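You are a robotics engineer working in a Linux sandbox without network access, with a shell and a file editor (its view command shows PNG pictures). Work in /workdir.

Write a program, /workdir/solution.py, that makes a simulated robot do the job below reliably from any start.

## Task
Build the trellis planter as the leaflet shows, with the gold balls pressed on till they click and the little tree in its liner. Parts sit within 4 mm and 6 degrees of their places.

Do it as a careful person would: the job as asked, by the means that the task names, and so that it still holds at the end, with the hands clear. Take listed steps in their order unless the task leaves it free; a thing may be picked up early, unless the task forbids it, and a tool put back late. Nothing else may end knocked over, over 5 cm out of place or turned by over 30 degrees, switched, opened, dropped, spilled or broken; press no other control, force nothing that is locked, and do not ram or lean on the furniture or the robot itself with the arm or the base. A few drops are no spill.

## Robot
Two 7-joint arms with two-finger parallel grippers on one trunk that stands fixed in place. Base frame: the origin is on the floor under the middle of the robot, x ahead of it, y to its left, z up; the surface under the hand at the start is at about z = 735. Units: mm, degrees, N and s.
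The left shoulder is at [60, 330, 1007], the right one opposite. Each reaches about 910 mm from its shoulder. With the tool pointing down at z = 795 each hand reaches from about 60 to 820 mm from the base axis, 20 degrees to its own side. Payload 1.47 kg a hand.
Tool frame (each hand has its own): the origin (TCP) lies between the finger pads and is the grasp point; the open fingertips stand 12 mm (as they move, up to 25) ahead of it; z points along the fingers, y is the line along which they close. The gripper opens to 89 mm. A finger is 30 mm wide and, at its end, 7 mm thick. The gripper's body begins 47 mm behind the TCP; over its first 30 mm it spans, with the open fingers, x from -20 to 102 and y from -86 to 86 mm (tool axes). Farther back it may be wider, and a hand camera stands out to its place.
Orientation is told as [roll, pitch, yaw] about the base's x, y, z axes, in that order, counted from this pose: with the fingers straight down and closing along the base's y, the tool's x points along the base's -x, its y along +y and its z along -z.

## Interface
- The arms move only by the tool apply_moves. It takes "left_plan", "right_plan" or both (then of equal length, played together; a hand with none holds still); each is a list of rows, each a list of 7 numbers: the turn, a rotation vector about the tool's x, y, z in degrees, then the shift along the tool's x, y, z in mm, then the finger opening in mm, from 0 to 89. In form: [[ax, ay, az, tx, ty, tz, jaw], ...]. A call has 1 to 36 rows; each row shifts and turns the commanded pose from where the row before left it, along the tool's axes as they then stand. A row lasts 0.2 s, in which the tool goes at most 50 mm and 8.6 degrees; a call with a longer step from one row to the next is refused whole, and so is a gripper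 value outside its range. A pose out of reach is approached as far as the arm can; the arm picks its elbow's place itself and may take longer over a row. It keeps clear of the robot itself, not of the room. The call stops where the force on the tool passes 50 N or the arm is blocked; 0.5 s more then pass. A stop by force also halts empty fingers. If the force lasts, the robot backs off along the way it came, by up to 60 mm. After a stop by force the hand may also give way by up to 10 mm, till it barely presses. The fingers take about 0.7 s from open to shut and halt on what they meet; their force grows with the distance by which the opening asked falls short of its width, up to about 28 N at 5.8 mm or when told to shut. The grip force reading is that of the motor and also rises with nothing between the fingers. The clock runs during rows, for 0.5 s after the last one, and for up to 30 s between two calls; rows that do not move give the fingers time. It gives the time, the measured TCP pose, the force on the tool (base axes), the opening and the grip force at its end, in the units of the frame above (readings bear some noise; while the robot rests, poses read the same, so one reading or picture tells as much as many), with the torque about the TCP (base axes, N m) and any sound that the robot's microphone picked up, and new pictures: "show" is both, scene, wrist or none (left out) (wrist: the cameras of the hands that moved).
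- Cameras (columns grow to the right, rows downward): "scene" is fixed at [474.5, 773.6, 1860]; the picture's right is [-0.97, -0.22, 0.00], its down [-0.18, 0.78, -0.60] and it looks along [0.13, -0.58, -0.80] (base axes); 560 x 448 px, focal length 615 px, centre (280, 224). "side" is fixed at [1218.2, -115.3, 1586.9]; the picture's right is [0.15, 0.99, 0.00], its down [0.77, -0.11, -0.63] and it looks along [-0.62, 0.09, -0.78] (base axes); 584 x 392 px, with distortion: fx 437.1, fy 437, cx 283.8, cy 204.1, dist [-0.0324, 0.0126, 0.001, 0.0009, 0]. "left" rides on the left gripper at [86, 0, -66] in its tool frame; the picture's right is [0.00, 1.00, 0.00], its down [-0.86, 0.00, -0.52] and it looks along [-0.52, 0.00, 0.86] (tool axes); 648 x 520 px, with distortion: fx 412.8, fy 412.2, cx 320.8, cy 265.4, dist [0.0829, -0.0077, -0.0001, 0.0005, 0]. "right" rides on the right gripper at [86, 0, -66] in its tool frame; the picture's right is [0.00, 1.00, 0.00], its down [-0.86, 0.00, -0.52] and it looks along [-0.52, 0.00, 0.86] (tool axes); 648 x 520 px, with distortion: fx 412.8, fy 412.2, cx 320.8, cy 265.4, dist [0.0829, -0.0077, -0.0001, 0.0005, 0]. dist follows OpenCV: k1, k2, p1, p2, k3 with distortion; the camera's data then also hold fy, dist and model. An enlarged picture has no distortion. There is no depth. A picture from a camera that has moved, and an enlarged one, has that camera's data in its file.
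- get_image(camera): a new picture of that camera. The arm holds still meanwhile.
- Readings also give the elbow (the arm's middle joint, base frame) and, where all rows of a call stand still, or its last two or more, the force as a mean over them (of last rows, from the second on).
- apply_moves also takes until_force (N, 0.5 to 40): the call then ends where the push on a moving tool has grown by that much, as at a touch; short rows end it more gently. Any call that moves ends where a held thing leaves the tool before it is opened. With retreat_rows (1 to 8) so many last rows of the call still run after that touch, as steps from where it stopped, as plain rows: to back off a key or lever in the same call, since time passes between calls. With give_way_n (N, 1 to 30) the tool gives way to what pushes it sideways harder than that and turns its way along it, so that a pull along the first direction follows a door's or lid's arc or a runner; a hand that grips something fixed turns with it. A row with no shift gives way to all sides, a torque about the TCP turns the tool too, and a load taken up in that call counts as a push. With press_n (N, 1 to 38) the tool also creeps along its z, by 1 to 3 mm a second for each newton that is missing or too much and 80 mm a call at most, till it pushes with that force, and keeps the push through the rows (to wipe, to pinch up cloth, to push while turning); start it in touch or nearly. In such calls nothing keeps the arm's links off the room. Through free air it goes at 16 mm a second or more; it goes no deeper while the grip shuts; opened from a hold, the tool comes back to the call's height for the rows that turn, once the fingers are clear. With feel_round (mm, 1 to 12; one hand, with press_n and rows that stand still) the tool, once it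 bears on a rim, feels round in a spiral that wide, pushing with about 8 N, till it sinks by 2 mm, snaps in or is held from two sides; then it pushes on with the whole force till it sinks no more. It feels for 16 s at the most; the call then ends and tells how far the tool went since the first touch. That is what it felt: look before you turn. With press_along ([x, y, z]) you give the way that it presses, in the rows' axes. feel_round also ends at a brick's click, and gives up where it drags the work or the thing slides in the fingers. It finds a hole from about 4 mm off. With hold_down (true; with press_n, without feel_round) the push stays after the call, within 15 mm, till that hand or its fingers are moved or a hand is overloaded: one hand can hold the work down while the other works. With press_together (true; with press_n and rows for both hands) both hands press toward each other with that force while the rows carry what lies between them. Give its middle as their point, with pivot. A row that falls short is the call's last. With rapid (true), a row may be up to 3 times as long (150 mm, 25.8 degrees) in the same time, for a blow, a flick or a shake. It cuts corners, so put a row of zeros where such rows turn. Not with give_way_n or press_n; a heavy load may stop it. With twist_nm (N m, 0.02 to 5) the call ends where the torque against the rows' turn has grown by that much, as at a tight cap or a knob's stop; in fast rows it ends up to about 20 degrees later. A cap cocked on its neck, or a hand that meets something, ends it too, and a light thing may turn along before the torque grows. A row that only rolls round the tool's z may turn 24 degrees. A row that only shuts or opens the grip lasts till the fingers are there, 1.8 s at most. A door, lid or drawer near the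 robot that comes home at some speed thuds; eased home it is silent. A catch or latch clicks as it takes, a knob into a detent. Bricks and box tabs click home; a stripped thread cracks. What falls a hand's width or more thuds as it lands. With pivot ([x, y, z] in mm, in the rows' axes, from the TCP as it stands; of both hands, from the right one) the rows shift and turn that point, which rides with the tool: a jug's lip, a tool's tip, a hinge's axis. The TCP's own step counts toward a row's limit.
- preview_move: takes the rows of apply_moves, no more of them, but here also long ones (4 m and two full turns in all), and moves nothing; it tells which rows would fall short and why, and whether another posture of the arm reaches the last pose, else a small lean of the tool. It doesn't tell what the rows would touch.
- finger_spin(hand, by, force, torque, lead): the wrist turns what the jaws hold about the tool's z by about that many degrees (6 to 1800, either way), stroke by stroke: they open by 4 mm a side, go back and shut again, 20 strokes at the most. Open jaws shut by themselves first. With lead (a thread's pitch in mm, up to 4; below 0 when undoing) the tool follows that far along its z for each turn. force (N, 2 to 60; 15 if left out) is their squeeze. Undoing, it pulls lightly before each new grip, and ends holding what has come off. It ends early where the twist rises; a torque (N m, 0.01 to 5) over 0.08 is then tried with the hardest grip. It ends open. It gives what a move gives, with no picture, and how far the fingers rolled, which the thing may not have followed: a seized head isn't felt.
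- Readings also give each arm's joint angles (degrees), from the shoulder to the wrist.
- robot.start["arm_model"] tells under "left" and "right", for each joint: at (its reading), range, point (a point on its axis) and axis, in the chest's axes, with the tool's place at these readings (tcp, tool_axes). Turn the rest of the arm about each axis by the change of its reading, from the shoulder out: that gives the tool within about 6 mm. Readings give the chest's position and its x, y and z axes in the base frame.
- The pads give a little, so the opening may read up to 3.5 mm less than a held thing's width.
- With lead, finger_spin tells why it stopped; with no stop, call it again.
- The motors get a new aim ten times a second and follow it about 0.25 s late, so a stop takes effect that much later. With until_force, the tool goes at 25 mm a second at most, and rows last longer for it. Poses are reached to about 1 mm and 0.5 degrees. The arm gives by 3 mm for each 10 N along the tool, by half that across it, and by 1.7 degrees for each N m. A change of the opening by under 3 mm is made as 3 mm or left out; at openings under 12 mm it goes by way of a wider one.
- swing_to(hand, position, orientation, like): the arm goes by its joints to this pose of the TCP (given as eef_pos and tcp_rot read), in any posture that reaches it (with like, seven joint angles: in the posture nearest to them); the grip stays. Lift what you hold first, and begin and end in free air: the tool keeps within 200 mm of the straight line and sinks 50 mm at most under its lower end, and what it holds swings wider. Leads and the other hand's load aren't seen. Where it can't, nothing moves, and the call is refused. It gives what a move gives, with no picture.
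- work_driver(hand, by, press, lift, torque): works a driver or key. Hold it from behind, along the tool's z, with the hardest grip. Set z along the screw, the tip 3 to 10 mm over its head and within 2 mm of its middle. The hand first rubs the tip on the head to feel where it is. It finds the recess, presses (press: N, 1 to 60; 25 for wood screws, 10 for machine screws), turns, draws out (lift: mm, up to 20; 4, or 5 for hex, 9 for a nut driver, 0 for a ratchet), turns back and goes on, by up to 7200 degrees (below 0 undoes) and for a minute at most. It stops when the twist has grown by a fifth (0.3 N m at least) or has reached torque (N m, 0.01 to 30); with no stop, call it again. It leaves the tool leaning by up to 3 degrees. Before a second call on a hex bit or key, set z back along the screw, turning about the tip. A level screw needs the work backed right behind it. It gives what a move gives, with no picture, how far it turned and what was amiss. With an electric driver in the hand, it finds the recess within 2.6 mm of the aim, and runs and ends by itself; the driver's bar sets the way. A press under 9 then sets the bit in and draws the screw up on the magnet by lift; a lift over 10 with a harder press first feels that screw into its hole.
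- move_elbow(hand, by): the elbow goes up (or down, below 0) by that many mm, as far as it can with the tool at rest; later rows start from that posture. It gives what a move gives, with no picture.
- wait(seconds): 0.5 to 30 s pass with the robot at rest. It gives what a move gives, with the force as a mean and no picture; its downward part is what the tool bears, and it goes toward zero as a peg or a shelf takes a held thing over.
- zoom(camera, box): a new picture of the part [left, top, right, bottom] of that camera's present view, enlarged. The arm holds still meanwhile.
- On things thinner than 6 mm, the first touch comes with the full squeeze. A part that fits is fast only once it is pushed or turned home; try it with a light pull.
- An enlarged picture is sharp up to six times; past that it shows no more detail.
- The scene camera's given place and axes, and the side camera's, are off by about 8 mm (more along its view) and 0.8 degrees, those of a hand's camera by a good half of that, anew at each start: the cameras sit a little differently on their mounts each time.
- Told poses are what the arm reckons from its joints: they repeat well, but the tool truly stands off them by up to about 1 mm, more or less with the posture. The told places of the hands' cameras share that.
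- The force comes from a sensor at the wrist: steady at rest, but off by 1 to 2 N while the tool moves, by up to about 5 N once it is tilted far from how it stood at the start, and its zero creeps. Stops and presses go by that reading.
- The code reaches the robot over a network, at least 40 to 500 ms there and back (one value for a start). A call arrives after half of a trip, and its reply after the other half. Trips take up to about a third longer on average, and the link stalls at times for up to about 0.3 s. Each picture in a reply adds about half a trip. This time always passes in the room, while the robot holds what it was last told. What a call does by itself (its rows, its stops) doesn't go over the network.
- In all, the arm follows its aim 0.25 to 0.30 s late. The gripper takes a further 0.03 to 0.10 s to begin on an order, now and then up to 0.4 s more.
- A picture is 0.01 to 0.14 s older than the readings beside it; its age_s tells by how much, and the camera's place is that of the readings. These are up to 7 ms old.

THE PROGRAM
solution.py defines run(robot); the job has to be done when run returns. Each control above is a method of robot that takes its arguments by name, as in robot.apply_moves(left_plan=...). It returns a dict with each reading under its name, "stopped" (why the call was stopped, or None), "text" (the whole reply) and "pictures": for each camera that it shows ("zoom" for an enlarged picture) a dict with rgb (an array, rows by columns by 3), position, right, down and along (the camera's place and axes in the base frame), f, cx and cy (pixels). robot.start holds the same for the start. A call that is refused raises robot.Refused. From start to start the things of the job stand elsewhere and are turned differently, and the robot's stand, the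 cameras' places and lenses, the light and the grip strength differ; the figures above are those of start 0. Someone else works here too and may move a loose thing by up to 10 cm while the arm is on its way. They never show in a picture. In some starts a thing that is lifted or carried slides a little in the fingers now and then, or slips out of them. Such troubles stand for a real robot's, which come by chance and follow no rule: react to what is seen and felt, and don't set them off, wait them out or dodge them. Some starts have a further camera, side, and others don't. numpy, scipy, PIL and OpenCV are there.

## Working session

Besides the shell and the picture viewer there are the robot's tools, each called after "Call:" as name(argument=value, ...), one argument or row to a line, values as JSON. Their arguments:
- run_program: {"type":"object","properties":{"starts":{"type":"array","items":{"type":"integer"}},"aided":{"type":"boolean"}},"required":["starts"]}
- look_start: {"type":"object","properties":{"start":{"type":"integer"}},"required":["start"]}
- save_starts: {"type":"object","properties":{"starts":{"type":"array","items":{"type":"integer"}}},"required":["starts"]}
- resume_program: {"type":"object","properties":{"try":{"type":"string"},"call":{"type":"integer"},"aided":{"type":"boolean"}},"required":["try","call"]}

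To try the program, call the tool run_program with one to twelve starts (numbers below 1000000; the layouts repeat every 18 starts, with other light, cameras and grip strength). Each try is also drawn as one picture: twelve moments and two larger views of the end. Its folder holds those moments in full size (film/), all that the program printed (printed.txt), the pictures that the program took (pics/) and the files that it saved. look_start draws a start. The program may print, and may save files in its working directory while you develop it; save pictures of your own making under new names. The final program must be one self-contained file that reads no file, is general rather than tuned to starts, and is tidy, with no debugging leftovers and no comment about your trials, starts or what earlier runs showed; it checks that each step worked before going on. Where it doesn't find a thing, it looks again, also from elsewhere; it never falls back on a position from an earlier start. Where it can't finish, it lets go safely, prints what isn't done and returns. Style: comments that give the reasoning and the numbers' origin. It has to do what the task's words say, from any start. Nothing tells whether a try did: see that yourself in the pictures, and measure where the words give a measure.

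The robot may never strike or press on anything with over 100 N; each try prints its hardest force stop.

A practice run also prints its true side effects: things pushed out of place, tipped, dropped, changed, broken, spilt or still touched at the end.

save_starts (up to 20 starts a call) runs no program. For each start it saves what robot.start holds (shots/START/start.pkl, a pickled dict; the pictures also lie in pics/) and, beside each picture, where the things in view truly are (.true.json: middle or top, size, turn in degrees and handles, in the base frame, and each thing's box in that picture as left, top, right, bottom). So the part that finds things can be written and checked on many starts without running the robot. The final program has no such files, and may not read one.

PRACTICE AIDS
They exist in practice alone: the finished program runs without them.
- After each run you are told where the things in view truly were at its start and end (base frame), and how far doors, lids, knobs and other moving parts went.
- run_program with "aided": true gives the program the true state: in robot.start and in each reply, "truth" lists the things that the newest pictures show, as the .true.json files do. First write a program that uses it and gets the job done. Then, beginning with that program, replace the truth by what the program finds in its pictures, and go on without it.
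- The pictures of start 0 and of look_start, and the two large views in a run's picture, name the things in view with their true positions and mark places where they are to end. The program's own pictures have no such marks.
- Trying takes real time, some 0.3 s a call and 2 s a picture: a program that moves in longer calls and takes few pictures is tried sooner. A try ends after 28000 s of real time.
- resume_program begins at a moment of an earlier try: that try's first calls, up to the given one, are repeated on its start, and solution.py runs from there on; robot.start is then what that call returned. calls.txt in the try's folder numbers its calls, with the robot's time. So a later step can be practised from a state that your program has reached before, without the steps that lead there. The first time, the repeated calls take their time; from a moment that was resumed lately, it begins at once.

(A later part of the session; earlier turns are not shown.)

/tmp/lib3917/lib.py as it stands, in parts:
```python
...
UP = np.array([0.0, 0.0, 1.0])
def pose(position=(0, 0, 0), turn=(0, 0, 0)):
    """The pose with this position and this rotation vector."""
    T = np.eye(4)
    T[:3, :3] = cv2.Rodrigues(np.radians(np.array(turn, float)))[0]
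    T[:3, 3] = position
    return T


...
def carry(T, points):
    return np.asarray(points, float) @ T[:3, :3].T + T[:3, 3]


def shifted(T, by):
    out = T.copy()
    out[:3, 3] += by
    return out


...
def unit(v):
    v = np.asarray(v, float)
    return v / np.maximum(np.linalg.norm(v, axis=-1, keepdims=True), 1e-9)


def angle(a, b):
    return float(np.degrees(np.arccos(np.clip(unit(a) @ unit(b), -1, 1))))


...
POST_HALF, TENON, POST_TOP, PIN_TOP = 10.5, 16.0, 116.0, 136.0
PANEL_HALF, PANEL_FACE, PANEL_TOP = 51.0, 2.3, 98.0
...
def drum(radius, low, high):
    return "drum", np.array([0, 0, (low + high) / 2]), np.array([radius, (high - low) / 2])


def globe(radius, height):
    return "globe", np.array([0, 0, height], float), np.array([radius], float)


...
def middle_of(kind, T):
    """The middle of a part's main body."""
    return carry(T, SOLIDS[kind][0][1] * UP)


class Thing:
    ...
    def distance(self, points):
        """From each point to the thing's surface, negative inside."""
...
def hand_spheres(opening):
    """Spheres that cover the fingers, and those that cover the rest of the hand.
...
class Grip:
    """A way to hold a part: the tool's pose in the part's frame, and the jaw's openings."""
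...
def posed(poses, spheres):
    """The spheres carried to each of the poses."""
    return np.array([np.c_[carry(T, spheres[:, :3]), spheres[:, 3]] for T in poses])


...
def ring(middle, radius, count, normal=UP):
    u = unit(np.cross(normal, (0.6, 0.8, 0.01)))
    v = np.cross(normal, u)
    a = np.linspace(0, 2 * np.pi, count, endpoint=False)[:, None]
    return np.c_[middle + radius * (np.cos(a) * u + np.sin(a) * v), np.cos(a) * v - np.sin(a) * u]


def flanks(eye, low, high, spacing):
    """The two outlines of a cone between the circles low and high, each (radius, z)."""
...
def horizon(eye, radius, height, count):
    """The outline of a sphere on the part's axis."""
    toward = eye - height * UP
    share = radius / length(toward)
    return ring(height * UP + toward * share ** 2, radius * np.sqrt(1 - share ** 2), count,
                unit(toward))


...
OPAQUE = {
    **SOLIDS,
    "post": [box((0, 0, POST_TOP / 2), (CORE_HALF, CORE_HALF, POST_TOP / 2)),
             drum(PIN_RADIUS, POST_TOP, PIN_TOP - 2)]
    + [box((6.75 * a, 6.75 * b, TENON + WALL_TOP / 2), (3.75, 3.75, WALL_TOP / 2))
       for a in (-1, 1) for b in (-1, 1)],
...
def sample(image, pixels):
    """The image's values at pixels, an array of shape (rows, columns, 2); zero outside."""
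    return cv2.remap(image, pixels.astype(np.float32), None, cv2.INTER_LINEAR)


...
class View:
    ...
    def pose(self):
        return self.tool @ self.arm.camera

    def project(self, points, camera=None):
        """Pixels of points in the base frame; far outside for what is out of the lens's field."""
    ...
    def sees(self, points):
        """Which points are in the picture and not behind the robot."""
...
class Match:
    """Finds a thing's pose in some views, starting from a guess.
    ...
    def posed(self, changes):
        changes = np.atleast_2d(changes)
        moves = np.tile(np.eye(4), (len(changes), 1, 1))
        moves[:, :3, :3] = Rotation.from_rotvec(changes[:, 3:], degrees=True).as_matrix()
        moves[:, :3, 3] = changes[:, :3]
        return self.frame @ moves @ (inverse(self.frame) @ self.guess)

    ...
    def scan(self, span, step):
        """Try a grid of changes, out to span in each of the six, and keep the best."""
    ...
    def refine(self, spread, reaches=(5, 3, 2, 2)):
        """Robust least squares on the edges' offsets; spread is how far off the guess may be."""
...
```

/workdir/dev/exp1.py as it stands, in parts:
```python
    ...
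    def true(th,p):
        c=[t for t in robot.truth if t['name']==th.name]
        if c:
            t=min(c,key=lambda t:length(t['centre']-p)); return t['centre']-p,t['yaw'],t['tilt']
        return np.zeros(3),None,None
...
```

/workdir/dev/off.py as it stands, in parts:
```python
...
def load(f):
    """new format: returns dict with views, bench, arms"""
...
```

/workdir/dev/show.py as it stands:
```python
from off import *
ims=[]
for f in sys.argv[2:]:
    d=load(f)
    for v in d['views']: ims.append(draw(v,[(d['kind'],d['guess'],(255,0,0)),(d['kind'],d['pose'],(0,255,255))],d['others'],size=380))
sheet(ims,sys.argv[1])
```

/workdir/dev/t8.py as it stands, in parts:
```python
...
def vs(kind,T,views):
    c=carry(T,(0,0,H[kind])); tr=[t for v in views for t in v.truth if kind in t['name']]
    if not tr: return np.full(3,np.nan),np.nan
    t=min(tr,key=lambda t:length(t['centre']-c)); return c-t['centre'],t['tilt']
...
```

```bash
cd /workdir; ls runs | tail -20; ls runs/009_start8 | grep -i tree; grep -n -A60 'PLAN tree' runs/009_start8/log.txt | sed 's/ q \[[^]]*\]//' | cut -c1-170 | head -60; cat dev/off.py dev/t8.py dev/t10.py
```

```text
006_start1
006_start13
006_start17
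006_start3
006_start4
006_start8
007_start0
007_start1
008_start2
008_start3
008_start4
008_start5
008_start6
008_start7
009_start1
009_start11
009_start15
009_start3
009_start6
009_start8
0454_pre_tree.pkl
0463_gauge_tree.pkl
0475_gauge_tree.pkl
0487_gauge_tree.pkl
0499_gauge_tree.pkl
0511_gauge_tree.pkl
0523_gauge_tree.pkl
0535_gauge_tree.pkl
0547_gauge_tree.pkl
0559_gauge_tree.pkl
0571_gauge_tree.pkl
0625_pre_tree.pkl
0634_gauge_tree.pkl
0646_gauge_tree.pkl
0658_gauge_tree.pkl
0670_gauge_tree.pkl
0682_gauge_tree.pkl
0694_gauge_tree.pkl
0706_gauge_tree.pkl
0718_gauge_tree.pkl
0730_gauge_tree.pkl
0742_gauge_tree.pkl
0796_pre_tree.pkl
0805_gauge_tree.pkl
0817_gauge_tree.pkl
0829_gauge_tree.pkl
0841_gauge_tree.pkl
0853_gauge_tree.pkl
0865_gauge_tree.pkl
0877_gauge_tree.pkl
0889_gauge_tree.pkl
0901_gauge_tree.pkl
0913_gauge_tree.pkl
0967_pre_tree.pkl
0976_gauge_tree.pkl
0988_gauge_tree.pkl
1000_gauge_tree.pkl
1012_gauge_tree.pkl
1024_gauge_tree.pkl
1036_gauge_tree.pkl
399:PLAN tree right [ 742.7 -411.6  747.1] tilt 1 -> [614.4 -59.9 769.4] grip 10 cost 0.2 
400-451 ap r 1009 21  [731.0 -415.9 1005.4] [0.5 10.5 -149.4] F [0.1 0.0 2.3] w 88.7 0.1  
401-452 ap r 1010 3  [728.7 -416.0 1006.6] [1.1 10.2 -149.8] F [-0.3 0.0 2.0] w 88.7 0.1  
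402-  PRE tree q 0.79 n 123 [ 0.7 -0.1  0.   0.2  0.2  0.2] vs [-1.3  0.8  2.1] tilt 0.7/0
403-455 ap r 1014 3  [732.7 -414.2 985.8] [0.7 10.0 -149.9] F [-0.5 0.3 1.8] w 88.7 0.1  
404-456 ap r 1018 12 until=6 [741.4 -411.4 938.8] [0.5 10.4 -149.9] F [-0.6 0.4 2.1] w 88.7 0.1  
405-457 ap r 1020 1  [741.5 -411.5 939.0] [0.4 10.5 -149.6] F [-0.5 0.1 2.2] w 54.1 27.5  
406-458 ap r 1022 7  [740.5 -410.2 967.8] [0.6 10.0 -149.5] F [-0.6 0.1 0.8] w 54.1 27.9  
407-459 ap r 1028 24  [614.8 -60.5 1096.4] [0.1 10.4 150.1] F [-0.7 0.2 0.9] w 54.1 27.7  
408-  watch q 0.97 n 60 [ 0.5 -2.2  0.3]
409-  GAUGE tree q 0.77 n 271 [ 0.2 -0.4 -0.4 -0.1 -0.4 -0. ] vs [-1.   1.3  2.7] tilt 0.1/0
410-464 ap r 1034 5 until=4 [614.1 -62.1 1086.2] [0.2 10.4 149.6] F [-0.4 0.4 0.8] w 54.1 27.3  
411-465 ap r 1036 4 until=4 [614.8 -61.2 1081.0] [0.2 10.4 150.1] F [-0.4 0.6 0.8] w 54.1 27.2  
412-466 ap r 1039 11 until=4 [613.5 -62.1 1070.8] [-0.1 9.9 150.0] F [-0.7 0.5 0.8] w 54.1 27.9  
413-  ENTERED True 109.8
414-467 ap r 1045 23 until=5 [614.8 -62.7 968.2] [0.0 10.3 150.0] F [-0.8 0.8 0.3] w 54.1 27.8  
415-468 ap r 1047 11 until=4 [614.9 -62.7 966.5] [0.0 10.4 150.0] F [-0.5 0.7 1.6] w 54.1 28.0 stopped in row 3 (right hand): TOUCH 
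416-469 ap r 1049 10 until=9 [615.2 -61.7 966.0] [0.2 10.6 149.9] F [-0.7 0.7 1.8] w 54.1 28.0 stopped in row 7 (right hand): TOUCH 
417-470 ap r 1055 24  [615.5 -62.2 1097.7] [0.2 10.6 150.0] F [-0.2 0.5 0.4] w 54.1 27.8  
418-471 ap r 1057 7  [614.4 -61.6 1098.6] [0.2 10.1 150.0] F [-0.4 0.3 0.4] w 54.1 27.9  
419-  watch q 0.97 n 60 [ 0.6 -2.1  0.3]
420-  GAUGE tree q 0.81 n 269 [-0.1  0.1 -0.2  0.  -0.1 -0. ] vs [-1.   1.3  2.8] tilt 0.4/1
421-476 ap r 1064 6 until=4 [614.3 -61.4 1085.8] [0.3 10.5 149.9] F [0.0 0.4 0.5] w 54.1 27.2  
422-477 ap r 1066 4 until=4 [614.0 -61.6 1081.2] [-0.2 10.5 149.9] F [-0.5 0.5 0.5] w 54.1 27.6  
423-478 ap r 1069 11 until=4 [614.1 -61.5 1071.2] [0.3 10.5 150.0] F [-0.7 0.5 0.6] w 54.1 27.8  
424-  ENTERED True 110.1
425-479 ap r 1074 23 until=5 [613.2 -61.6 968.6] [-0.1 10.6 149.9] F [-0.4 0.3 0.7] w 54.1 27.5  
426-480 ap r 1076 12 until=4 [613.4 -61.8 966.3] [-0.1 10.5 149.9] F [-0.5 0.7 1.7] w 54.1 27.6 stopped in row 4 (right hand): TOUCH 
427-481 ap r 1078 10 until=9 [614.3 -61.0 966.2] [0.1 10.8 149.9] F [-0.5 0.2 2.3] w 54.1 28.3 stopped in row 7 (right hand): TOUCH 
428-482 ap r 1084 24  [614.4 -61.2 1097.9] [0.4 10.6 150.0] F [-0.5 0.6 0.6] w 54.1 27.4  
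429-483 ap r 1086 7  [614.1 -61.3 1098.1] [-0.1 10.6 150.0] F [-0.2 0.4 0.5] w 54.1 27.5  
430-  watch q 0.98 n 60 [ 0.5 -2.2  0.3]
431-  GAUGE tree q 0.82 n 267 [-0.2 -0.1  0.2  0.1 -0.3 -0. ] vs [-0.8  0.7  2.5] tilt 0.2/1
432-488 ap r 1093 6 until=4 [615.5 -64.1 1085.6] [-0.1 10.6 149.9] F [-0.3 0.3 0.5] w 54.1 27.7  
433-489 ap r 1095 4 until=4 [615.3 -63.9 1081.3] [-0.1 10.6 150.0] F [-0.3 0.1 0.5] w 54.1 27.4  
434-490 ap r 1098 11 until=4 [615.4 -63.9 1071.4] [0.4 11.0 150.0] F [-0.3 0.5 0.4] w 54.1 27.8  
435-  ENTERED True 110.4
436-491 ap r 1104 23 until=5 [614.4 -61.3 968.7] [0.0 11.1 150.0] F [-0.5 0.3 0.5] w 54.1 28.3  
437-492 ap r 1106 12 until=4 [615.0 -61.4 966.0] [0.0 10.7 150.0] F [-0.6 0.0 1.9] w 54.1 27.8 stopped in row 5 (right hand): TOUCH 
438-493 ap r 1108 10 until=9 [614.7 -61.1 965.9] [0.1 10.8 150.0] F [-1.0 0.9 2.1] w 54.1 27.5 stopped in row 7 (right hand): TOUCH 
439-494 ap r 1114 25  [615.2 -62.2 1096.6] [0.0 10.9 150.0] F [-0.4 0.2 0.5] w 54.1 27.6  
440-495 ap r 1117 7  [614.0 -61.5 1098.3] [0.0 10.9 150.0] F [-0.3 0.3 0.6] w 54.1 28.0  
441-  watch q 0.97 n 60 [ 0.6 -2.2  0.3]
442-  GAUGE tree q 0.79 n 269 [ 0.1 -0.1  0.   0.   0.1 -0. ] vs [-0.4  1.1  2.7] tilt 0.2/0
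443-500 ap r 1124 6 until=4 [612.7 -59.4 1086.0] [0.0 10.4 149.9] F [-0.4 0.4 0.6] w 54.1 27.5  
444-501 ap r 1125 4 until=4 [613.1 -59.5 1081.2] [-0.4 10.9 149.9] F [-0.5 0.3 0.5] w 54.1 27.4  
445-502 ap r 1128 11 until=4 [613.8 -59.4 1071.1] [0.1 10.4 150.0] F [-0.2 0.5 0.4] w 54.1 27.9  
446-  ENTERED True 110.2
447-503 ap r 1134 23 until=5 [613.6 -62.7 969.2] [0.1 10.4 150.0] F [-0.2 0.5 0.5] w 54.1 27.7  
448-504 ap r 1136 12 until=4 [613.9 -62.3 966.1] [0.1 10.9 150.0] F [-0.4 0.3 1.9] w 54.1 27.2 stopped in row 6 (right hand): TOUCH 
449-505 ap r 1138 10 until=9 [614.3 -62.4 966.0] [0.1 10.8 150.0] F [-0.3 0.5 2.0] w 54.1 27.6 stopped in row 6 (right hand): TOUCH 
450-506 ap r 1144 24  [613.1 -62.5 1097.5] [-0.4 10.9 149.9] F [-0.2 0.4 0.6] w 54.1 28.0  
451-507 ap r 1146 7  [614.7 -61.7 1098.3] [0.0 10.4 150.0] F [-0.5 0.2 0.8] w 54.1 27.9  
452-  watch q 0.97 n 60 [ 0.5 -2.2  0.3]
453-  GAUGE tree q 0.76 n 268 [-0.1 -0.2  0.2  0.3 -0.1 -0. ] vs [-0.5  1.2  2.9] tilt 0.5/1
454-512 ap r 1153 6 until=4 [615.9 -60.8 1086.2] [0.0 10.9 149.9] F [-0.3 0.4 0.6] w 54.1 28.3  
455-513 ap r 1155 4 until=4 [616.0 -60.8 1080.1] [-0.5 10.9 149.8] F [0.0 0.2 0.8] w 54.1 27.1  
456-514 ap r 1158 10 until=4 [616.2 -60.7 1071.3] [-0.5 10.4 149.8] F [-0.3 0.5 0.7] w 54.1 27.6  
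457-  ENTERED True 110.5
458-515 ap r 1164 23 until=5 [613.3 -60.8 968.5] [-0.4 10.9 149.9] F [0.0 0.6 0.6] w 54.1 27.2  
import sys,os,glob,pickle,time,json
src=''.join(open(f).read() for f in sorted(glob.glob('/workdir/src/[1-7]*.py')))
D_=f'/tmp/lib{os.getpid()}'; os.makedirs(D_,exist_ok=True); open(D_+'/lib.py','w').write(src); sys.path.insert(0,D_)
from lib import *
np.set_printoptions(precision=1,suppress=True,linewidth=220)
class FR: start=pickle.load(open('/workdir/shots/0/start.pkl','rb'))
def mkarms():
    rd=dict(FR.start); return {h:Arm(FR,h,rd) for h in('left','right')}
def loadv(f,arms):
    pic,rd,meta=pickle.load(open(f,'rb')); a=arms[meta['hand']]; a.readings.update(rd)
    if not isinstance(pic['rgb'],np.ndarray) or pic['rgb'].ndim<3: pic['rgb']=cv2.imdecode(pic['rgb'],1)
    v=View(pic,a); v.meta=meta; v.rgb=pic['rgb']; v.name=os.path.basename(f); return v
def draw(v,items,others=(),crop=True,size=400):
    S=3; im=cv2.resize((255*(v.rgb/255.)**0.7).astype(np.uint8),None,fx=S,fy=S,interpolation=cv2.INTER_CUBIC); allp=[]
    for kind,T,col in items:
        e=v.visible_edges(kind,T,[o for o in others if o.pose is not T])
        if len(e):
            p,_=v.trace(e,T); allp.append(p)
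            for q in p: cv2.circle(im,(int((q[0]+.5)*S),int((q[1]+.5)*S)),2 if crop else 3,col,-1)
    if crop and allp:
        p=np.vstack(allp)*S; c=(p.min(0)+p.max(0))/2; h=(p.max(0)-p.min(0)).max()/2+30
        im=cv2.getRectSubPix(im,(int(2*h),int(2*h)),tuple(c)); im=cv2.resize(im,(size,size),interpolation=cv2.INTER_AREA)
    else: im=cv2.resize(im,(size,size if crop else size*520//648),interpolation=cv2.INTER_AREA)
    im=np.ascontiguousarray(im[::-1,::-1]); cv2.putText(im,v.name[:-4],(3,14),0,0.5,(255,255,0)); return im
def sheet(ims,f,cols=4):
    while len(ims)%cols: ims=ims+[ims[0]*0]
    cv2.imwrite(f,np.vstack([np.hstack(ims[i:i+cols]) for i in range(0,len(ims),cols)])[...,::-1])
def load(f):
    """new format: returns dict with views, bench, arms"""
    d=pickle.load(open(f,'rb')); arms=mkarms()
    for n,(c,b) in d['arms'].items(): arms[n].camera=c; arms[n].bias=b
    vs=[]
    for p in d['views']:
        a=arms[p['hand']]; a.readings.update(p['rd']); pic=dict(p['pic']); pic['rgb']=cv2.imdecode(pic['rgb'],1)
        v=View(pic,a); v.told=p['told']; v.rgb=pic['rgb']; v.truth=p['truth']; v.name=f.split('_start')[-1].replace('/',' ')[:-4]+p['hand'][0]+'.pkl'; vs.append(v)
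    for p in d['views'][:1]: arms[p['hand']].readings.update(p['rd'])
    if len(vs)==2: vs[1].mind(vs[0].arm)
    b=Bench()
    for k,T,s in d['things']: b.add(k,T).seat=s
    b.base=b.all('base')[0]; bd=b.all('board')[0]; b.table=bd.pose[2,3]-10; b.front=bd.pose[0,3]-BOARD_HALF[0]-35
    d.update(views=vs,bench=b,arms=arms)
    if 'others' in d: d['others']=[Thing(k,T) for k,T in d['others']]
    return d
from off import *
import lib
H={'post':68,'panel':49,'rim':4.5,'liner':60,'tree':108,'ball':16.5}
def vs(kind,T,views):
    c=carry(T,(0,0,H[kind])); tr=[t for v in views for t in v.truth if kind in t['name']]
    if not tr: return np.full(3,np.nan),np.nan
    t=min(tr,key=lambda t:length(t['centre']-c)); return c-t['centre'],t['tilt']
if __name__=='__main__':
  fs=sorted(glob.glob('/workdir/runs/008_start*/*gauge_ball.pkl'))
  for f in fs:
    d=load(f); m=Match(d['views'],'ball',d['guess'],d['others'],d['frame']).scan((6,1,6,0,6,0),(1.5,1,1.5,1,2,1)).refine((3,1,3,2,4,2))
    e,t=vs('ball',m.pose,d['views']); print(f[-21:-15],'q %.2f'%m.quality,[len(e) for _,e in m.in_sight()],m.change,e,'tilt %.1f/%s'%(angle(m.pose[:3,2],UP),t),'guess err',vs('ball',d['guess'],d['views'])[0])
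from t8 import *
fs=[f for n in (2,3,4,5,7) for k in ('pre','gauge','inspect') for f in sorted(glob.glob(f'/workdir/runs/008_start{n}/*{k}_liner.pkl'))[:3]]; D=[load(f) for f in fs]
print(len(D))
for R,RI,Z,R1,R0 in [(44.5,42.5,119.5,44.3,42),(44.5,43,119.5,44.3,42),(44.3,42.7,119.5,44.3,42),(45,43,119.5,44.3,42),(44.7,43.2,119.5,44.3,42),(44.5,43,119.5,44.5,42),(44.5,43,119.5,44.5,41.5),(44.5,43,119.5,44.5,42.5),(44.2,42.2,119.5,44.2,42),(44,42.5,119.5,44,42)]:
    lib.edges_of=lambda kind,eye: np.vstack([ring((0,0,Z),R,60),ring((0,0,Z),RI,60),ring((0,0,0.5),R0-.3,48),flanks(eye,(R0,0),(R1,120),5)])
    lib.OPAQUE['liner']=[drum(R0-.3,0.5,Z),drum(R,Z-2,Z)]
    r=[]
    for d in D:
        m=Match(d['views'],'liner',d['pose'],d['others'],pose(middle_of('liner',d['pose']))).scan((2,2,2,0,0,0),1).refine((3,3,3,2,2,2),(3,3,2,2)); r.append(np.r_[m.quality,vs('liner',m.pose,d['views'])[0],angle(m.pose[:3,2],UP)])
    r=np.array(r); print(R,RI,Z,R1,R0,'q %.3f %.2f'%(r[:,0].mean(),r[:,0].min()),np.nanmean(r,0)[1:],np.nanstd(r,0)[1:])
```

```bash
cd /workdir/dev; python3 show.py /tmp/a.png ../runs/009_start8/0454_pre_tree.pkl ../runs/009_start8/0463_gauge_tree.pkl ../runs/009_start6/*pre_tree.pkl | head; python3 - <<'E'
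import json,glob
for f in glob.glob('/workdir/shots/[08]/pics/*scene*.true.json')+glob.glob('/workdir/shots/3/pics/*scene*.true.json'):
    for t in json.load(open(f)):
        if 'tree' in t['name'] or 'liner' in t['name']: print(t)
E
```

```text
Traceback (most recent call last):
  File "<stdin>", line 4, in <module>
TypeError: string indices must be integers, not 'str'
```

View /tmp/a.png

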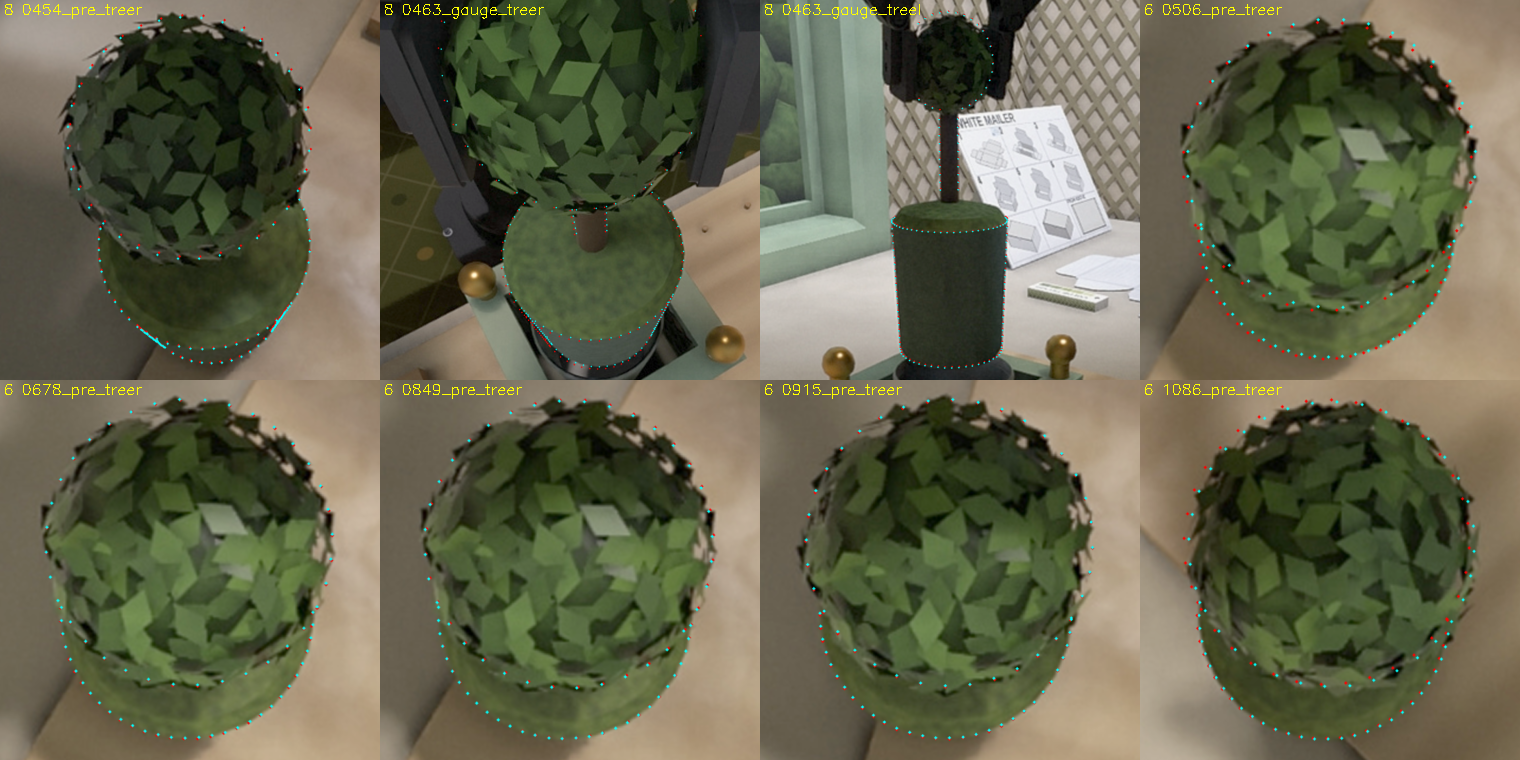

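```bash
cd /workdir/dev; cat > t14.py <<'E'
from t8 import *
fs=[f for n in (6,8,11) for k in ('pre','gauge') for f in sorted(glob.glob(f'/workdir/runs/009_start{n}/*{k}_tree.pkl'))[:12:4]]; D=[load(f) for f in fs]
print(len(D))
for R,Z,R0,Z0,C,CR in [(39,93,37,0,190,28),(39,95,37,2,191,28),(39,95.5,37,2,190,28),(39,95.5,37,2,192,28),(39,96,37,2,190,28),(39.3,95.5,37,2,190,28),(38.7,95.5,37,2,190,28),(39,95.5,36.5,2,190,28),(39,95.5,37,1,190,28),(39,95.5,37,3,190,28),(39,95.5,37,2,190,27),(39,95.5,37,2,190,29)]:
    lib.edges_of=lambda kind,eye: np.vstack([ring((0,0,Z),R,60),ring((0,0,Z0),R0,48),flanks(eye,(R0,Z0),(R,Z),5),flanks(eye,(6,Z+15),(6,Z+69),5),horizon(eye,CR,C,36)])
    lib.OPAQUE['tree']=[drum(R0,Z0,Z+3),drum(R,Z-2,Z),drum(6,0,C),globe(CR,C)]
    r=[]
    for d in D:
        m=Match(d['views'],'tree',shifted(d['pose'],(0,0,93-Z)),d['others'],pose(middle_of('tree',d['pose']))).scan((1,1,1,0,0,0),1).refine((3,3,3,2,2,2),(3,3,2,2)); r.append(np.r_[m.quality,vs('tree',m.pose,d['views'])[0],angle(m.pose[:3,2],UP)])
    r=np.array(r); print(R,Z,R0,Z0,C,CR,'q %.3f %.2f'%(r[:,0].mean(),r[:,0].min()),np.nanmean(r,0)[1:],np.nanstd(r,0)[1:])
E
python3 t14.py; cd ..; grep -n -B12 -A14 'PLAN tree' runs/009_start3/log.txt | cut -c1-200 | head -50; head -30 runs/009_start3/log.txt | cut -c1-160
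```

```text
10
39 93 37 0 190 28 q 0.732 0.57 [-0.6  0.4  2.3  0.5] [0.4 0.7 0.6 0.4]
39 95 37 2 191 28 q 0.739 0.58 [-0.6  0.4  0.5  0.5] [0.4 0.7 0.4 0.4]
39 95.5 37 2 190 28 q 0.748 0.57 [-0.7  0.4 -0.   0.6] [0.4 0.7 0.5 0.4]
39 95.5 37 2 192 28 q 0.732 0.59 [-0.6  0.4 -0.1  0.5] [0.4 0.7 0.5 0.4]
39 96 37 2 190 28 q 0.742 0.55 [-0.6  0.4 -0.5  0.6] [0.4 0.7 0.8 0.4]
39.3 95.5 37 2 190 28 q 0.735 0.56 [-0.8  0.3 -0.6  0.6] [0.6 0.8 1.3 0.5]
38.7 95.5 37 2 190 28 q 0.765 0.63 [-0.6  0.5  0.4  0.6] [0.3 0.6 0.7 0.4]
39 95.5 36.5 2 190 28 q 0.764 0.64 [-0.7  0.4 -0.1  0.6] [0.4 0.6 0.6 0.4]
39 95.5 37 1 190 28 q 0.745 0.57 [-0.6  0.4  0.1  0.7] [0.4 0.7 0.6 0.5]
39 95.5 37 3 190 28 q 0.742 0.56 [-0.7  0.4 -0.1  0.6] [0.4 0.7 0.5 0.5]
39 95.5 37 2 190 27 q 0.725 0.52 [-0.6  0.3  0.3  0.6] [0.4 0.7 1.2 0.4]
39 95.5 37 2 190 29 q 0.752 0.61 [-0.6  0.3 -0.4  0.5] [0.5 0.7 0.9 0.4]
380-  GAUGE liner q 0.70 n 325 [-1.2  0.1  0.2 -0.2 -0.6  0.4] vs [-0.1  0.4  0.7] tilt 0.7/1
381-432 ap r 814 6 until=4 [584.7 -39.9 1021.4] [2.9 0.1 -45.1] F [0.0 0.5 -1.0] w 5.1 27.5 q [-127 -26 147 79 15 77 -115]  
382-433 ap r 815 4 until=4 [584.9 -39.9 1016.4] [2.3 -0.1 -45.1] F [0.1 0.1 -1.2] w 5.1 27.4 q [-127 -26 147 79 15 77 -115]  
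383-434 ap r 818 11 until=4 [584.3 -40.1 1006.6] [2.9 -0.3 -45.1] F [0.2 0.2 -1.1] w 5.1 26.9 q [-126 -26 147 82 15 74 -115]  
384-  ENTERED True 102.2
385-435 ap r 823 22 until=5 [584.3 -40.9 912.5] [2.5 -0.3 -45.1] F [-0.1 0.1 -1.1] w 5.1 26.5 q [-125 -29 148 92 18 61 -117]  
386-436 ap r 826 12 until=4 [584.9 -40.4 905.6] [2.6 -0.2 -45.1] F [0.2 0.2 0.5] w 5.1 27.4 q [-126 -29 149 93 18 60 -117] stopped in row 8 (right hand): TOUCH 
387-  LOWERED True 1.0
388-437 ap r 827 1  [584.9 -40.5 905.5] [2.6 -0.2 -45.1] F [-0.1 0.4 0.6] w 12.0 0.0 q [-126 -29 149 93 18 60 -117]  
389-438 ap r 829 9  [585.1 -39.9 976.3] [2.7 -0.2 -45.1] F [0.2 0.3 0.4] w 12.0 0.1 q [-125 -27 146 85 17 70 -116]  
390-  watch q 0.89 n 66 [-0.9 -1.1 -0.3]
391-  INSPECT liner q 0.65 n 278 [ 0.1  1.   0.9  0.7 -0.7 -0. ] vs [-1.4  0.2  0.4] tilt 1.0/0
392:PLAN tree right [ 707.2 -386.6  773.3] tilt 89 -> [ 707.6 -437.1  734.5] grip 60 cost 7.8 
393-443 ap r 840 36  [685.7 -530.9 976.8] [-20.4 -24.0 108.2] F [0.1 0.3 0.3] w 36.0 0.1 q [-175 -68 90 60 100 116 29]  
394-444 ap r 843 4  [689.2 -534.0 923.9] [-20.4 -24.2 108.2] F [0.0 0.4 0.6] w 36.0 0.0 q [-173 -72 92 64 101 112 25]  
395-TROUBLE 444 the right arm did not arrive: it fell short
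396-445 ap r 844 6  [684.2 -543.5 940.4] [-20.4 -24.1 108.1] F [0.1 0.2 0.5] w 36.0 0.0 q [-175 -72 90 62 102 114 26]  
397-446 ap r 845 24  [683.4 -542.2 950.1] [-20.3 -24.2 108.1] F [0.0 0.3 0.0] w 36.0 0.1 q [-176 -71 90 61 102 115 27]  
398-447 ap r 846 6  [682.2 -542.6 952.7] [-20.4 -24.2 108.2] F [0.1 0.2 0.3] w 36.0 0.1 q [-176 -71 90 61 102 115 27]  
399-448 ap r 847 23  [681.6 -541.4 961.6] [-20.4 -24.1 108.1] F [-0.2 0.1 0.3] w 36.0 0.1 q [-176 -70 90 61 100 115 27]  
1 sw l 4 0  [399.7 420.1 1077.2] [0.1 -0.2 180.0] F [-0.1 -0.1 0.1] w 88.8 0.2 q [-12 -24 -2 122 -1 82 -14]  
2 sw r 7 0  [399.7 -420.5 1076.7] [0.1 0.0 179.9] F [0.0 0.0 0.0] w 88.8 0.0 q [-14 -25 -1 123 0 82 -14]  
3 ap l 10 10  [499.7 450.4 1072.2] [0.1 52.5 180.0] F [0.4 -0.3 -0.4] w 88.8 0.1 q [3 -35 -18 153 21 10 -36]  
6 ap l 13 9  [499.7 269.9 1070.8] [0.0 52.5 180.0] F [0.2 -0.2 -0.5] w 88.8 0.1 q [-11 -38 23 157 19 8 -4]  
9 ap l 17 9  [500.0 89.9 1071.0] [-0.3 52.0 179.8] F [-0.1 -0.4 -0.6] w 88.8 0.1 q [-28 -40 59 142 16 16 25]  
12 ap l 21 10  [710.2 90.1 1090.5] [0.1 18.3 -179.7] F [0.3 -0.1 0.0] w 88.8 0.1 q [-131 -42 127 54 30 78 9]  
15 ap l 25 9  [709.7 270.2 1090.0] [-0.3 18.5 -180.0] F [0.1 -0.1 0.0] w 88.8 0.1 q [-134 -31 122 75 29 70 -10]  
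18 ap l 28 8  [709.8 449.6 1090.4] [0.4 18.7 -179.9] F [0.1 0.1 -0.1] w 88.8 0.1 q [-156 -32 125 71 35 72 -28]  
21 ap l 33 13  [399.9 421.5 1077.1] [-0.3 0.1 179.8] F [0.3 0.3 0.0] w 88.8 0.0 q [-138 36 139 122 -23 87 8]  
22 ap r 36 9  [499.8 -450.3 1071.5] [-0.1 52.2 179.8] F [0.1 0.3 0.1] w 88.8 0.1 q [2 -35 -18 153 20 10 -36]  
25 ap r 39 9  [499.4 -269.2 1071.4] [0.0 52.3 179.9] F [0.2 -0.1 0.1] w 88.8 0.0 q [-11 -38 23 157 19 8 -3]  
28 ap r 43 8  [499.5 -89.7 1071.5] [0.0 52.3 179.9] F [0.2 0.2 0.1] w 88.8 0.1 q [-28 -41 60 142 17 16 24]  
31 ap r 47 10  [709.8 -89.8 1089.2] [0.1 18.4 -179.5] F [0.4 0.0 0.3] w 88.8 0.1 q [-131 -42 127 55 30 77 8]  
34 ap r 51 9  [708.8 -269.6 1089.5] [0.1 18.4 -179.9] F [0.1 0.0 0.2] w 88.8 0.0 q [-134 -31 122 75 29 70 -10]  
37 ap r 55 9  [708.5 -450.5 1089.6] [-0.4 18.4 179.9] F [0.1 -0.1 0.5] w 88.8 0.0 q [-156 -32 125 71 35 73 -28]  
40 ap r 59 13  [400.4 -419.0 1076.5] [0.0 0.1 179.7] F [0.1 -0.1 0.2] w 88.8 0.1 q [-138 36 139 122 -23 87 8]  
FIND base True q 0.78 n 505 s 0.91 [610.9 -11.  764.7] tilt 1
FIND base False q 0.52 n 631 s 0.51 [792.  -10.1 762.8] tilt 2
41 ap l 64 18  [512.4 -11.2 996.8] [-0.2 44.8 179.9] F [0.5 -0.1 -0.3] w 88.8 0.0 q [-108 -1 152 124 -58 35 87]  
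44 ap l 69 16  [577.0 -84.2 1007.3] [-0.2 0.2 89.8] F [0.3 0.3 -0.1] w 88.8 0.0 q [-128 -47 150 46 21 91 -59]  
47 ap l 73 7  [610.8 27.8 989.3] [-0.1 31.0 90.1] F [0.6 0.3 -0.3] w 88.8 0.0 q [-137 -25 150 90 46 66 -92]  
50 ap l 77 13  [585.8 -17.4 990.4] [-0.1 14.9 20.1] F [0.1 0.6 0.0] w 88.8 0.0 q [-140 -50 152 41 31 103 -137]  
53 ap l 86 36  [392.3 278.2 1082.9] [11.5 -30.0 -78.0] F [0.2 0.1 -0.7] w 88.8 0.1 q [-148 51 152 144 1 61 114]  
54 ap l 88 5  [375.9 302.7 1090.3] [-0.3 -34.8 -53.1] F [0.2 0.2 -0.3] w 88.8 0.1 q [-150 58 150 145 -1 63 134]  
CAL n 6 rms 0.34 [-0.5 -2.  -4.4] [ 0.4 -1.1 -0.4]
55 ap r 92 17  [511.8 -10.2 996.0] [0.0 45.0 180.0] F [0.0 0.5 0.2] w 88.8 0.0 q [-111 2 153 127 -61 34 88]  
58 ap r 98 16  [588.5 72.1 1006.4] [-0.1 -0.1 -89.9] F [0.0 0.1 0.3] w 88.8 0.2 q [-131 -48 152 43 21 92 -60]  
61 ap r 101 7  [611.5 -50.1 988.9] [-0.1 30.8 -90.1] F [-0.3 0.4 0.3] w 88.8 0.0 q [-136 -24 147 91 47 68 -94]  
64 ap r 106 13  [588.0 -2.5 990.5] [0.5 14.8 -19.9] F [-0.1 0.1 0.4] w 88.8 0.1 q [-140 -46 152 49 30 100 -140]  
67 ap r 115 36  [393.2 -299.1 1084.9] [-12.1 -29.8 78.7] F [0.0 0.3 0.0] w 88.8 0.0 q [-148 52 149 142 -1 63 112]  
```

```bash
cd /workdir/dev; cat t12.py t13.py; ls ../runs/*/*stock.pkl | awk -F/ '{print $3}' | uniq -c
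```

```text
"""offline: take_stock / follow_base on saved stock pkls"""
from t8 import *
lib.NOTE=lambda t,a,b: print('   ',t,'%.2f'%a,b)
for f in sys.argv[1:]:
    d=load(f); B=Builder(FR); B.bench=b=d['bench']; t=time.time()
    out=[]
    lib.DEBUG=lambda kind,ok,q,T=None,s=0,n=0: out.append('%s%s %.2f%s'%('' if ok else '!',kind[:2],q,str(np.round(vs(kind,T,d['views'])[0]).astype(int)).replace(' ','') if ok and length(vs(kind,T,d['views'])[0])>3 else '')) if (ok and (kind in('ball','liner','tree') or q<.7)) or (not ok and q>.48) else None
    if b.built():
        true=b.base.pose; B.follow_base(d['views'])
        b.base.pose=shifted(true@spin(20),(60,-50,0))
        for x in b.built(): x.pose=b.base.pose@x.seat
        B.follow_base(d['views']); print('   refound',(b.base.pose-true)[:3,3],turn_between(b.base.pose,true))
    B.take_stock(d['views']); print(f[-16:-10],'; '.join(out),'cpu %.0f'%(time.time()-t))
from t8 import *
d=load(glob.glob('../runs/009_start15/00??_stock.pkl')[0]); b=d['bench']
for k in ('tree','liner','rim','panel'): find(b,d['views'],k,len(SEATS[k]),742)
for T,s in itertools.islice(candidates(b,d['views'],'post',742,*RESTS['post'][0]),10): print(T[:3,3],s)
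ims=[draw(v,[],crop=False,size=500) for v in d['views'][6:12]]
v=d['views'][7]
c=colour_slice(d['views'],'sage',742+104); c=cv2.resize(np.dstack([c*255]*3).astype(np.uint8)[:160,80:280],(500,401))
sheet(ims[:5]+[c]+[cv2.resize(np.dstack([v.colours['sage']*255]*3).astype(np.uint8)[::-1,::-1],(500,401)) for v in d['views'][6:9]],'/tmp/a.png',3)
      4 007_start0
      4 007_start1
      4 008_start2
      5 008_start3
      4 008_start4
      3 008_start5
      4 008_start6
      4 008_start7
      6 009_start1
      6 009_start11
      8 009_start15
      1 009_start3
      6 009_start6
      4 009_start8
```

```bash
cd /workdir/dev; cat > t15.py <<'E'
from t8 import *
np.set_printoptions(precision=2)
for run in sorted(glob.glob('../runs/00[789]_start*')):
    d=load(sorted(glob.glob(run+'/*stock.pkl'))[0]); b=d['bench']
    posts={tuple(t['centre']) for v in d['views'] for t in v.truth if 'post' in t['name']}
    out={'base':[],'board':[],'post':[],'table':[]}
    for v in d['views'][6:12]:
        L=np.log(cv2.GaussianBlur(v.rgb.astype(np.float32),(0,0),1.2)+4); eye=v.pose[:3,3]
        P={'base':carry(b.base.pose,[(x,y,0) for x in(-30,0,30) for y in (-30,0,30)]),'board':carry(b.base.pose,[(x,y,-22) for x in(-30,0,30,60) for y in (-100,100,-120)]),
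           'table':carry(b.base.pose,[(x,y,-32) for x in(-30,0,30,60) for y in (-420,-450)]),
           'post':np.array([np.array(p)+[0,0,z]+9*unit((eye-p)*[1,1,0]) for p in posts for z in (-20,0,20,40)])}
        for k,p in P.items():
            p=p[v.sees(p)]
            if len(p): out[k]+=list(sample(L,v.project(p)[None])[0])
    s=''
    for k,a in out.items():
        a=np.array(a); s+=' %s g-r %.2f g-b %.2f g %.1f |'%(k,np.median(a[:,1]-a[:,0]),np.median(a[:,1]-a[:,2]),np.median(a[:,1]))
    print(run[-7:],s)
E
python3 t15.py
```

```text
_start0  base g-r 0.13 g-b 0.26 g 5.1 | board g-r -0.15 g-b 0.31 g 4.9 | post g-r 0.11 g-b 0.33 g 4.2 | table g-r -0.07 g-b 0.17 g 4.9 |
_start1  base g-r 0.09 g-b 0.31 g 4.7 | board g-r -0.21 g-b 0.42 g 4.3 | post g-r 0.05 g-b 0.40 g 3.9 | table g-r -0.10 g-b 0.18 g 4.7 |
_start2  base g-r 0.12 g-b 0.25 g 4.7 | board g-r -0.19 g-b 0.31 g 4.5 | post g-r 0.10 g-b 0.34 g 3.9 | table g-r -0.06 g-b 0.13 g 4.8 |
_start3  base g-r 0.10 g-b 0.25 g 5.0 | board g-r -0.18 g-b 0.29 g 4.8 | post g-r 0.06 g-b 0.34 g 4.2 | table g-r -0.10 g-b 0.19 g 4.9 |
_start4  base g-r 0.06 g-b 0.30 g 4.7 | board g-r -0.23 g-b 0.35 g 4.6 | post g-r 0.04 g-b 0.41 g 3.9 | table g-r -0.09 g-b 0.17 g 4.8 |
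_start5  base g-r 0.14 g-b 0.23 g 5.2 | board g-r -0.15 g-b 0.31 g 5.1 | post g-r 0.13 g-b 0.33 g 4.1 | table g-r -0.04 g-b 0.13 g 4.9 |
_start6  base g-r 0.11 g-b 0.25 g 4.8 | board g-r -0.21 g-b 0.31 g 4.5 | post g-r 0.09 g-b 0.32 g 4.0 | table g-r -0.11 g-b 0.20 g 4.7 |
_start7  base g-r 0.05 g-b 0.29 g 4.8 | board g-r -0.25 g-b 0.35 g 4.5 | post g-r 0.01 g-b 0.39 g 4.1 | table g-r -0.15 g-b 0.23 g 4.9 |
_start1  base g-r 0.08 g-b 0.31 g 4.7 | board g-r -0.21 g-b 0.42 g 4.3 | post g-r 0.05 g-b 0.40 g 3.9 | table g-r -0.11 g-b 0.18 g 4.7 |
start11  base g-r 0.07 g-b 0.28 g 5.0 | board g-r -0.23 g-b 0.34 g 4.9 | post g-r 0.02 g-b 0.38 g 4.1 | table g-r -0.12 g-b 0.21 g 4.8 |
start15  base g-r 0.06 g-b 0.27 g 4.6 | board g-r -0.26 g-b 0.34 g 4.3 | post g-r 0.01 g-b 0.41 g 3.8 | table g-r -0.14 g-b 0.19 g 4.6 |
_start3  base g-r 0.10 g-b 0.25 g 5.0 | board g-r -0.18 g-b 0.29 g 4.8 | post g-r 0.06 g-b 0.35 g 4.2 | table g-r -0.09 g-b 0.19 g 4.9 |
_start6  base g-r 0.11 g-b 0.25 g 4.8 | board g-r -0.21 g-b 0.31 g 4.5 | post g-r 0.08 g-b 0.32 g 4.0 | table g-r -0.11 g-b 0.20 g 4.7 |
_start8  base g-r 0.10 g-b 0.22 g 4.7 | board g-r -0.22 g-b 0.29 g 4.5 | post g-r 0.05 g-b 0.32 g 3.7 | table g-r -0.10 g-b 0.14 g 4.7 |
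```

```bash
cd /workdir; for n in 1 3 6 8 11 15; do ls -l --time-style=+%T runs/009_start$n/*.pkl | awk '{print $6,$7}' | sed -n '1p;$p' | tr '\n' ' '; echo; done; cat dev/ed.py dev/t7.py; cd dev; python3 - <<'E'
from off import *
for kind,zs,w in (('panel',(16,24,28,32),(4.6,25,14)),('post',(20,24,26,30),(21,33,30))):
  top=PANEL_TOP if kind=='panel' else POST_TOP
  for z in zs:
    r=[]
    for tilt in (0,10,20,30,40):
        g=Grip((0,0,top-z),0,tilt,w,17); s=posed([g.pose],hand_spheres(w[0])[1])[0]
        d=Thing(kind,pose()).distance(s[:,:3])-s[:,3]; r.append(np.delete(d,[0,7]).min())
    print(kind,z,np.array(r))
E
```

```text
09:56:29 runs/009_start1/0068_stock.pkl 10:14:08 runs/009_start1/0445_stock.pkl 
09:55:53 runs/009_start3/0069_stock.pkl 10:16:04 runs/009_start3/0442_inspect_liner.pkl 
09:56:29 runs/009_start6/0068_stock.pkl 11:02:57 runs/009_start6/1253_stock.pkl 
09:56:18 runs/009_start8/0068_stock.pkl 11:01:31 runs/009_start8/1036_gauge_tree.pkl 
09:55:59 runs/009_start11/0068_stock.pkl 10:26:22 runs/009_start11/0650_stock.pkl 
09:55:45 runs/009_start15/0068_stock.pkl 10:26:01 runs/009_start15/0687_stock.pkl 
def sub(f,a,b):
    f='/workdir/'+f; s=open(f).read(); assert s.count(a)>=1,(f,a); open(f,'w').write(s.replace(a,b))
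def between(f,a,b,new):
    f='/workdir/'+f; s=open(f).read(); i=s.index(a); j=s.index(b,i) if b else len(s); open(f,'w').write(s[:i]+new+s[j:])
G,A,K,P,V,F,J=('src/'+n+'.py' for n in ('10_geometry','20_arm','30_parts','40_plan','50_vision','60_find','70_job'))
"""planner-only dry run on the true layouts"""
from off import *
NAMES={'grooved post':('post',68),'trellis panel':('panel',49),'planter rim':('rim',4.0),'zinc liner':('liner',60),'silk box tree':('tree',108),'ball finial':('ball',16)}
def layout(n):
    th={}
    for f in glob.glob(f'/workdir/shots/{n}/pics/*.true.json'):
        for t in json.load(open(f))['things']: th[(t['name'],tuple(t['centre']))]=t
    b=Bench()
    for t in th.values():
        if t['name'] in NAMES:
            k,h=NAMES[t['name']]; T=pose(t['centre'],(0,0,t['yaw']))@pose(turn=(t['tilt'],0,0))@pose((0,0,-h)); x=b.add(k,T)
            if k in('post','panel','rim'): b.add(k+' rack',T if k=='panel' else pose(x.position))
    y0=b.all('rim')[0].position[1]; b.base=b.add('base',pose((615,y0,767))); b.add('board',pose((695,y0,745)))
    return b
def setpose(a,T):
    a.readings[a.name+'_eef_pos']=T[:3,3]; a.readings[a.name+'_tcp_rot']=Rotation.from_matrix((T@FINGERS_DOWN)[:3,:3]).as_euler('xyz',degrees=True)
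def dry(b,arms,kinds=SEATS):
    for a in arms:
        off=np.array([-300,400*a.side,330]); a.rest=camera_at(b.base.position+off,heading(-off),-35); setpose(a,a.rest)
    for kind in kinds:
        k=0
        while b.free_seats(kind) and k<7:
            k+=1
            try:
                p=Planner(b,arms).next_plan(kind); a=p.arm; a.jaw=a.readings[a.name+'_width']=p.grip.opening
                print(kind[:2]+('*' if p.thing.lies else '')+('' if p.entry else '>spot%s'%p.goal[:2,3]),a.name[0],'%d/%d %.1f'%(angle(-p.pick[:3,2],UP),p.grip.tilt,p.cost)+('n%.0f'%length(p.nudge[:3,3]))*p.nudged,end='; ')
                r=b.route(a,a.within_reach(shifted(p.pick,p.way_in*70))); setpose(a,p.lift[-1])
                T=p.goal@p.grip.pose; r+=b.route(a,shifted(T,UP*(p.entry+HOVER)),(p.thing,p.held)); setpose(a,a.within_reach(shifted(T,p.way_out*70)))
                bad=[a.posture(T)[:3] for T in r if not 12<a.posture(T)[1]<128 or abs(a.posture(T)[2])>165]
                if bad: print('[ROUTE',np.array(bad[len(bad)//2]),']',end='')
            except Trouble as e: print('TROUBLE',e,end=''); return
            p.thing.pose=p.goal
            if p.entry: p.thing.seat=inverse(b.base.pose)@p.goal
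if __name__=='__main__':
  for n in sys.argv[1:]:
    t=time.time(); print(n,end=': '); dry(layout(n),list(mkarms().values())); print('cpu %.0f'%(time.time()-t))
panel 16 [15.6 15.3 14.3 12.9 11.2]
panel 24 [11.2 11.  10.4  9.6  8.9]
panel 28 [9.8 9.6 9.2 8.9 6. ]
panel 32 [8.9 8.9 8.8 8.8 2.2]
post 20 [12.3 12.7 11.9 11.6 12.3]
post 24 [ 8.5  9.4 10.  10.2 11.5]
post 26 [ 6.6  7.6  9.3  9.7 11.3]
post 30 [ 2.8  4.   8.1  9.2 11.3]
```

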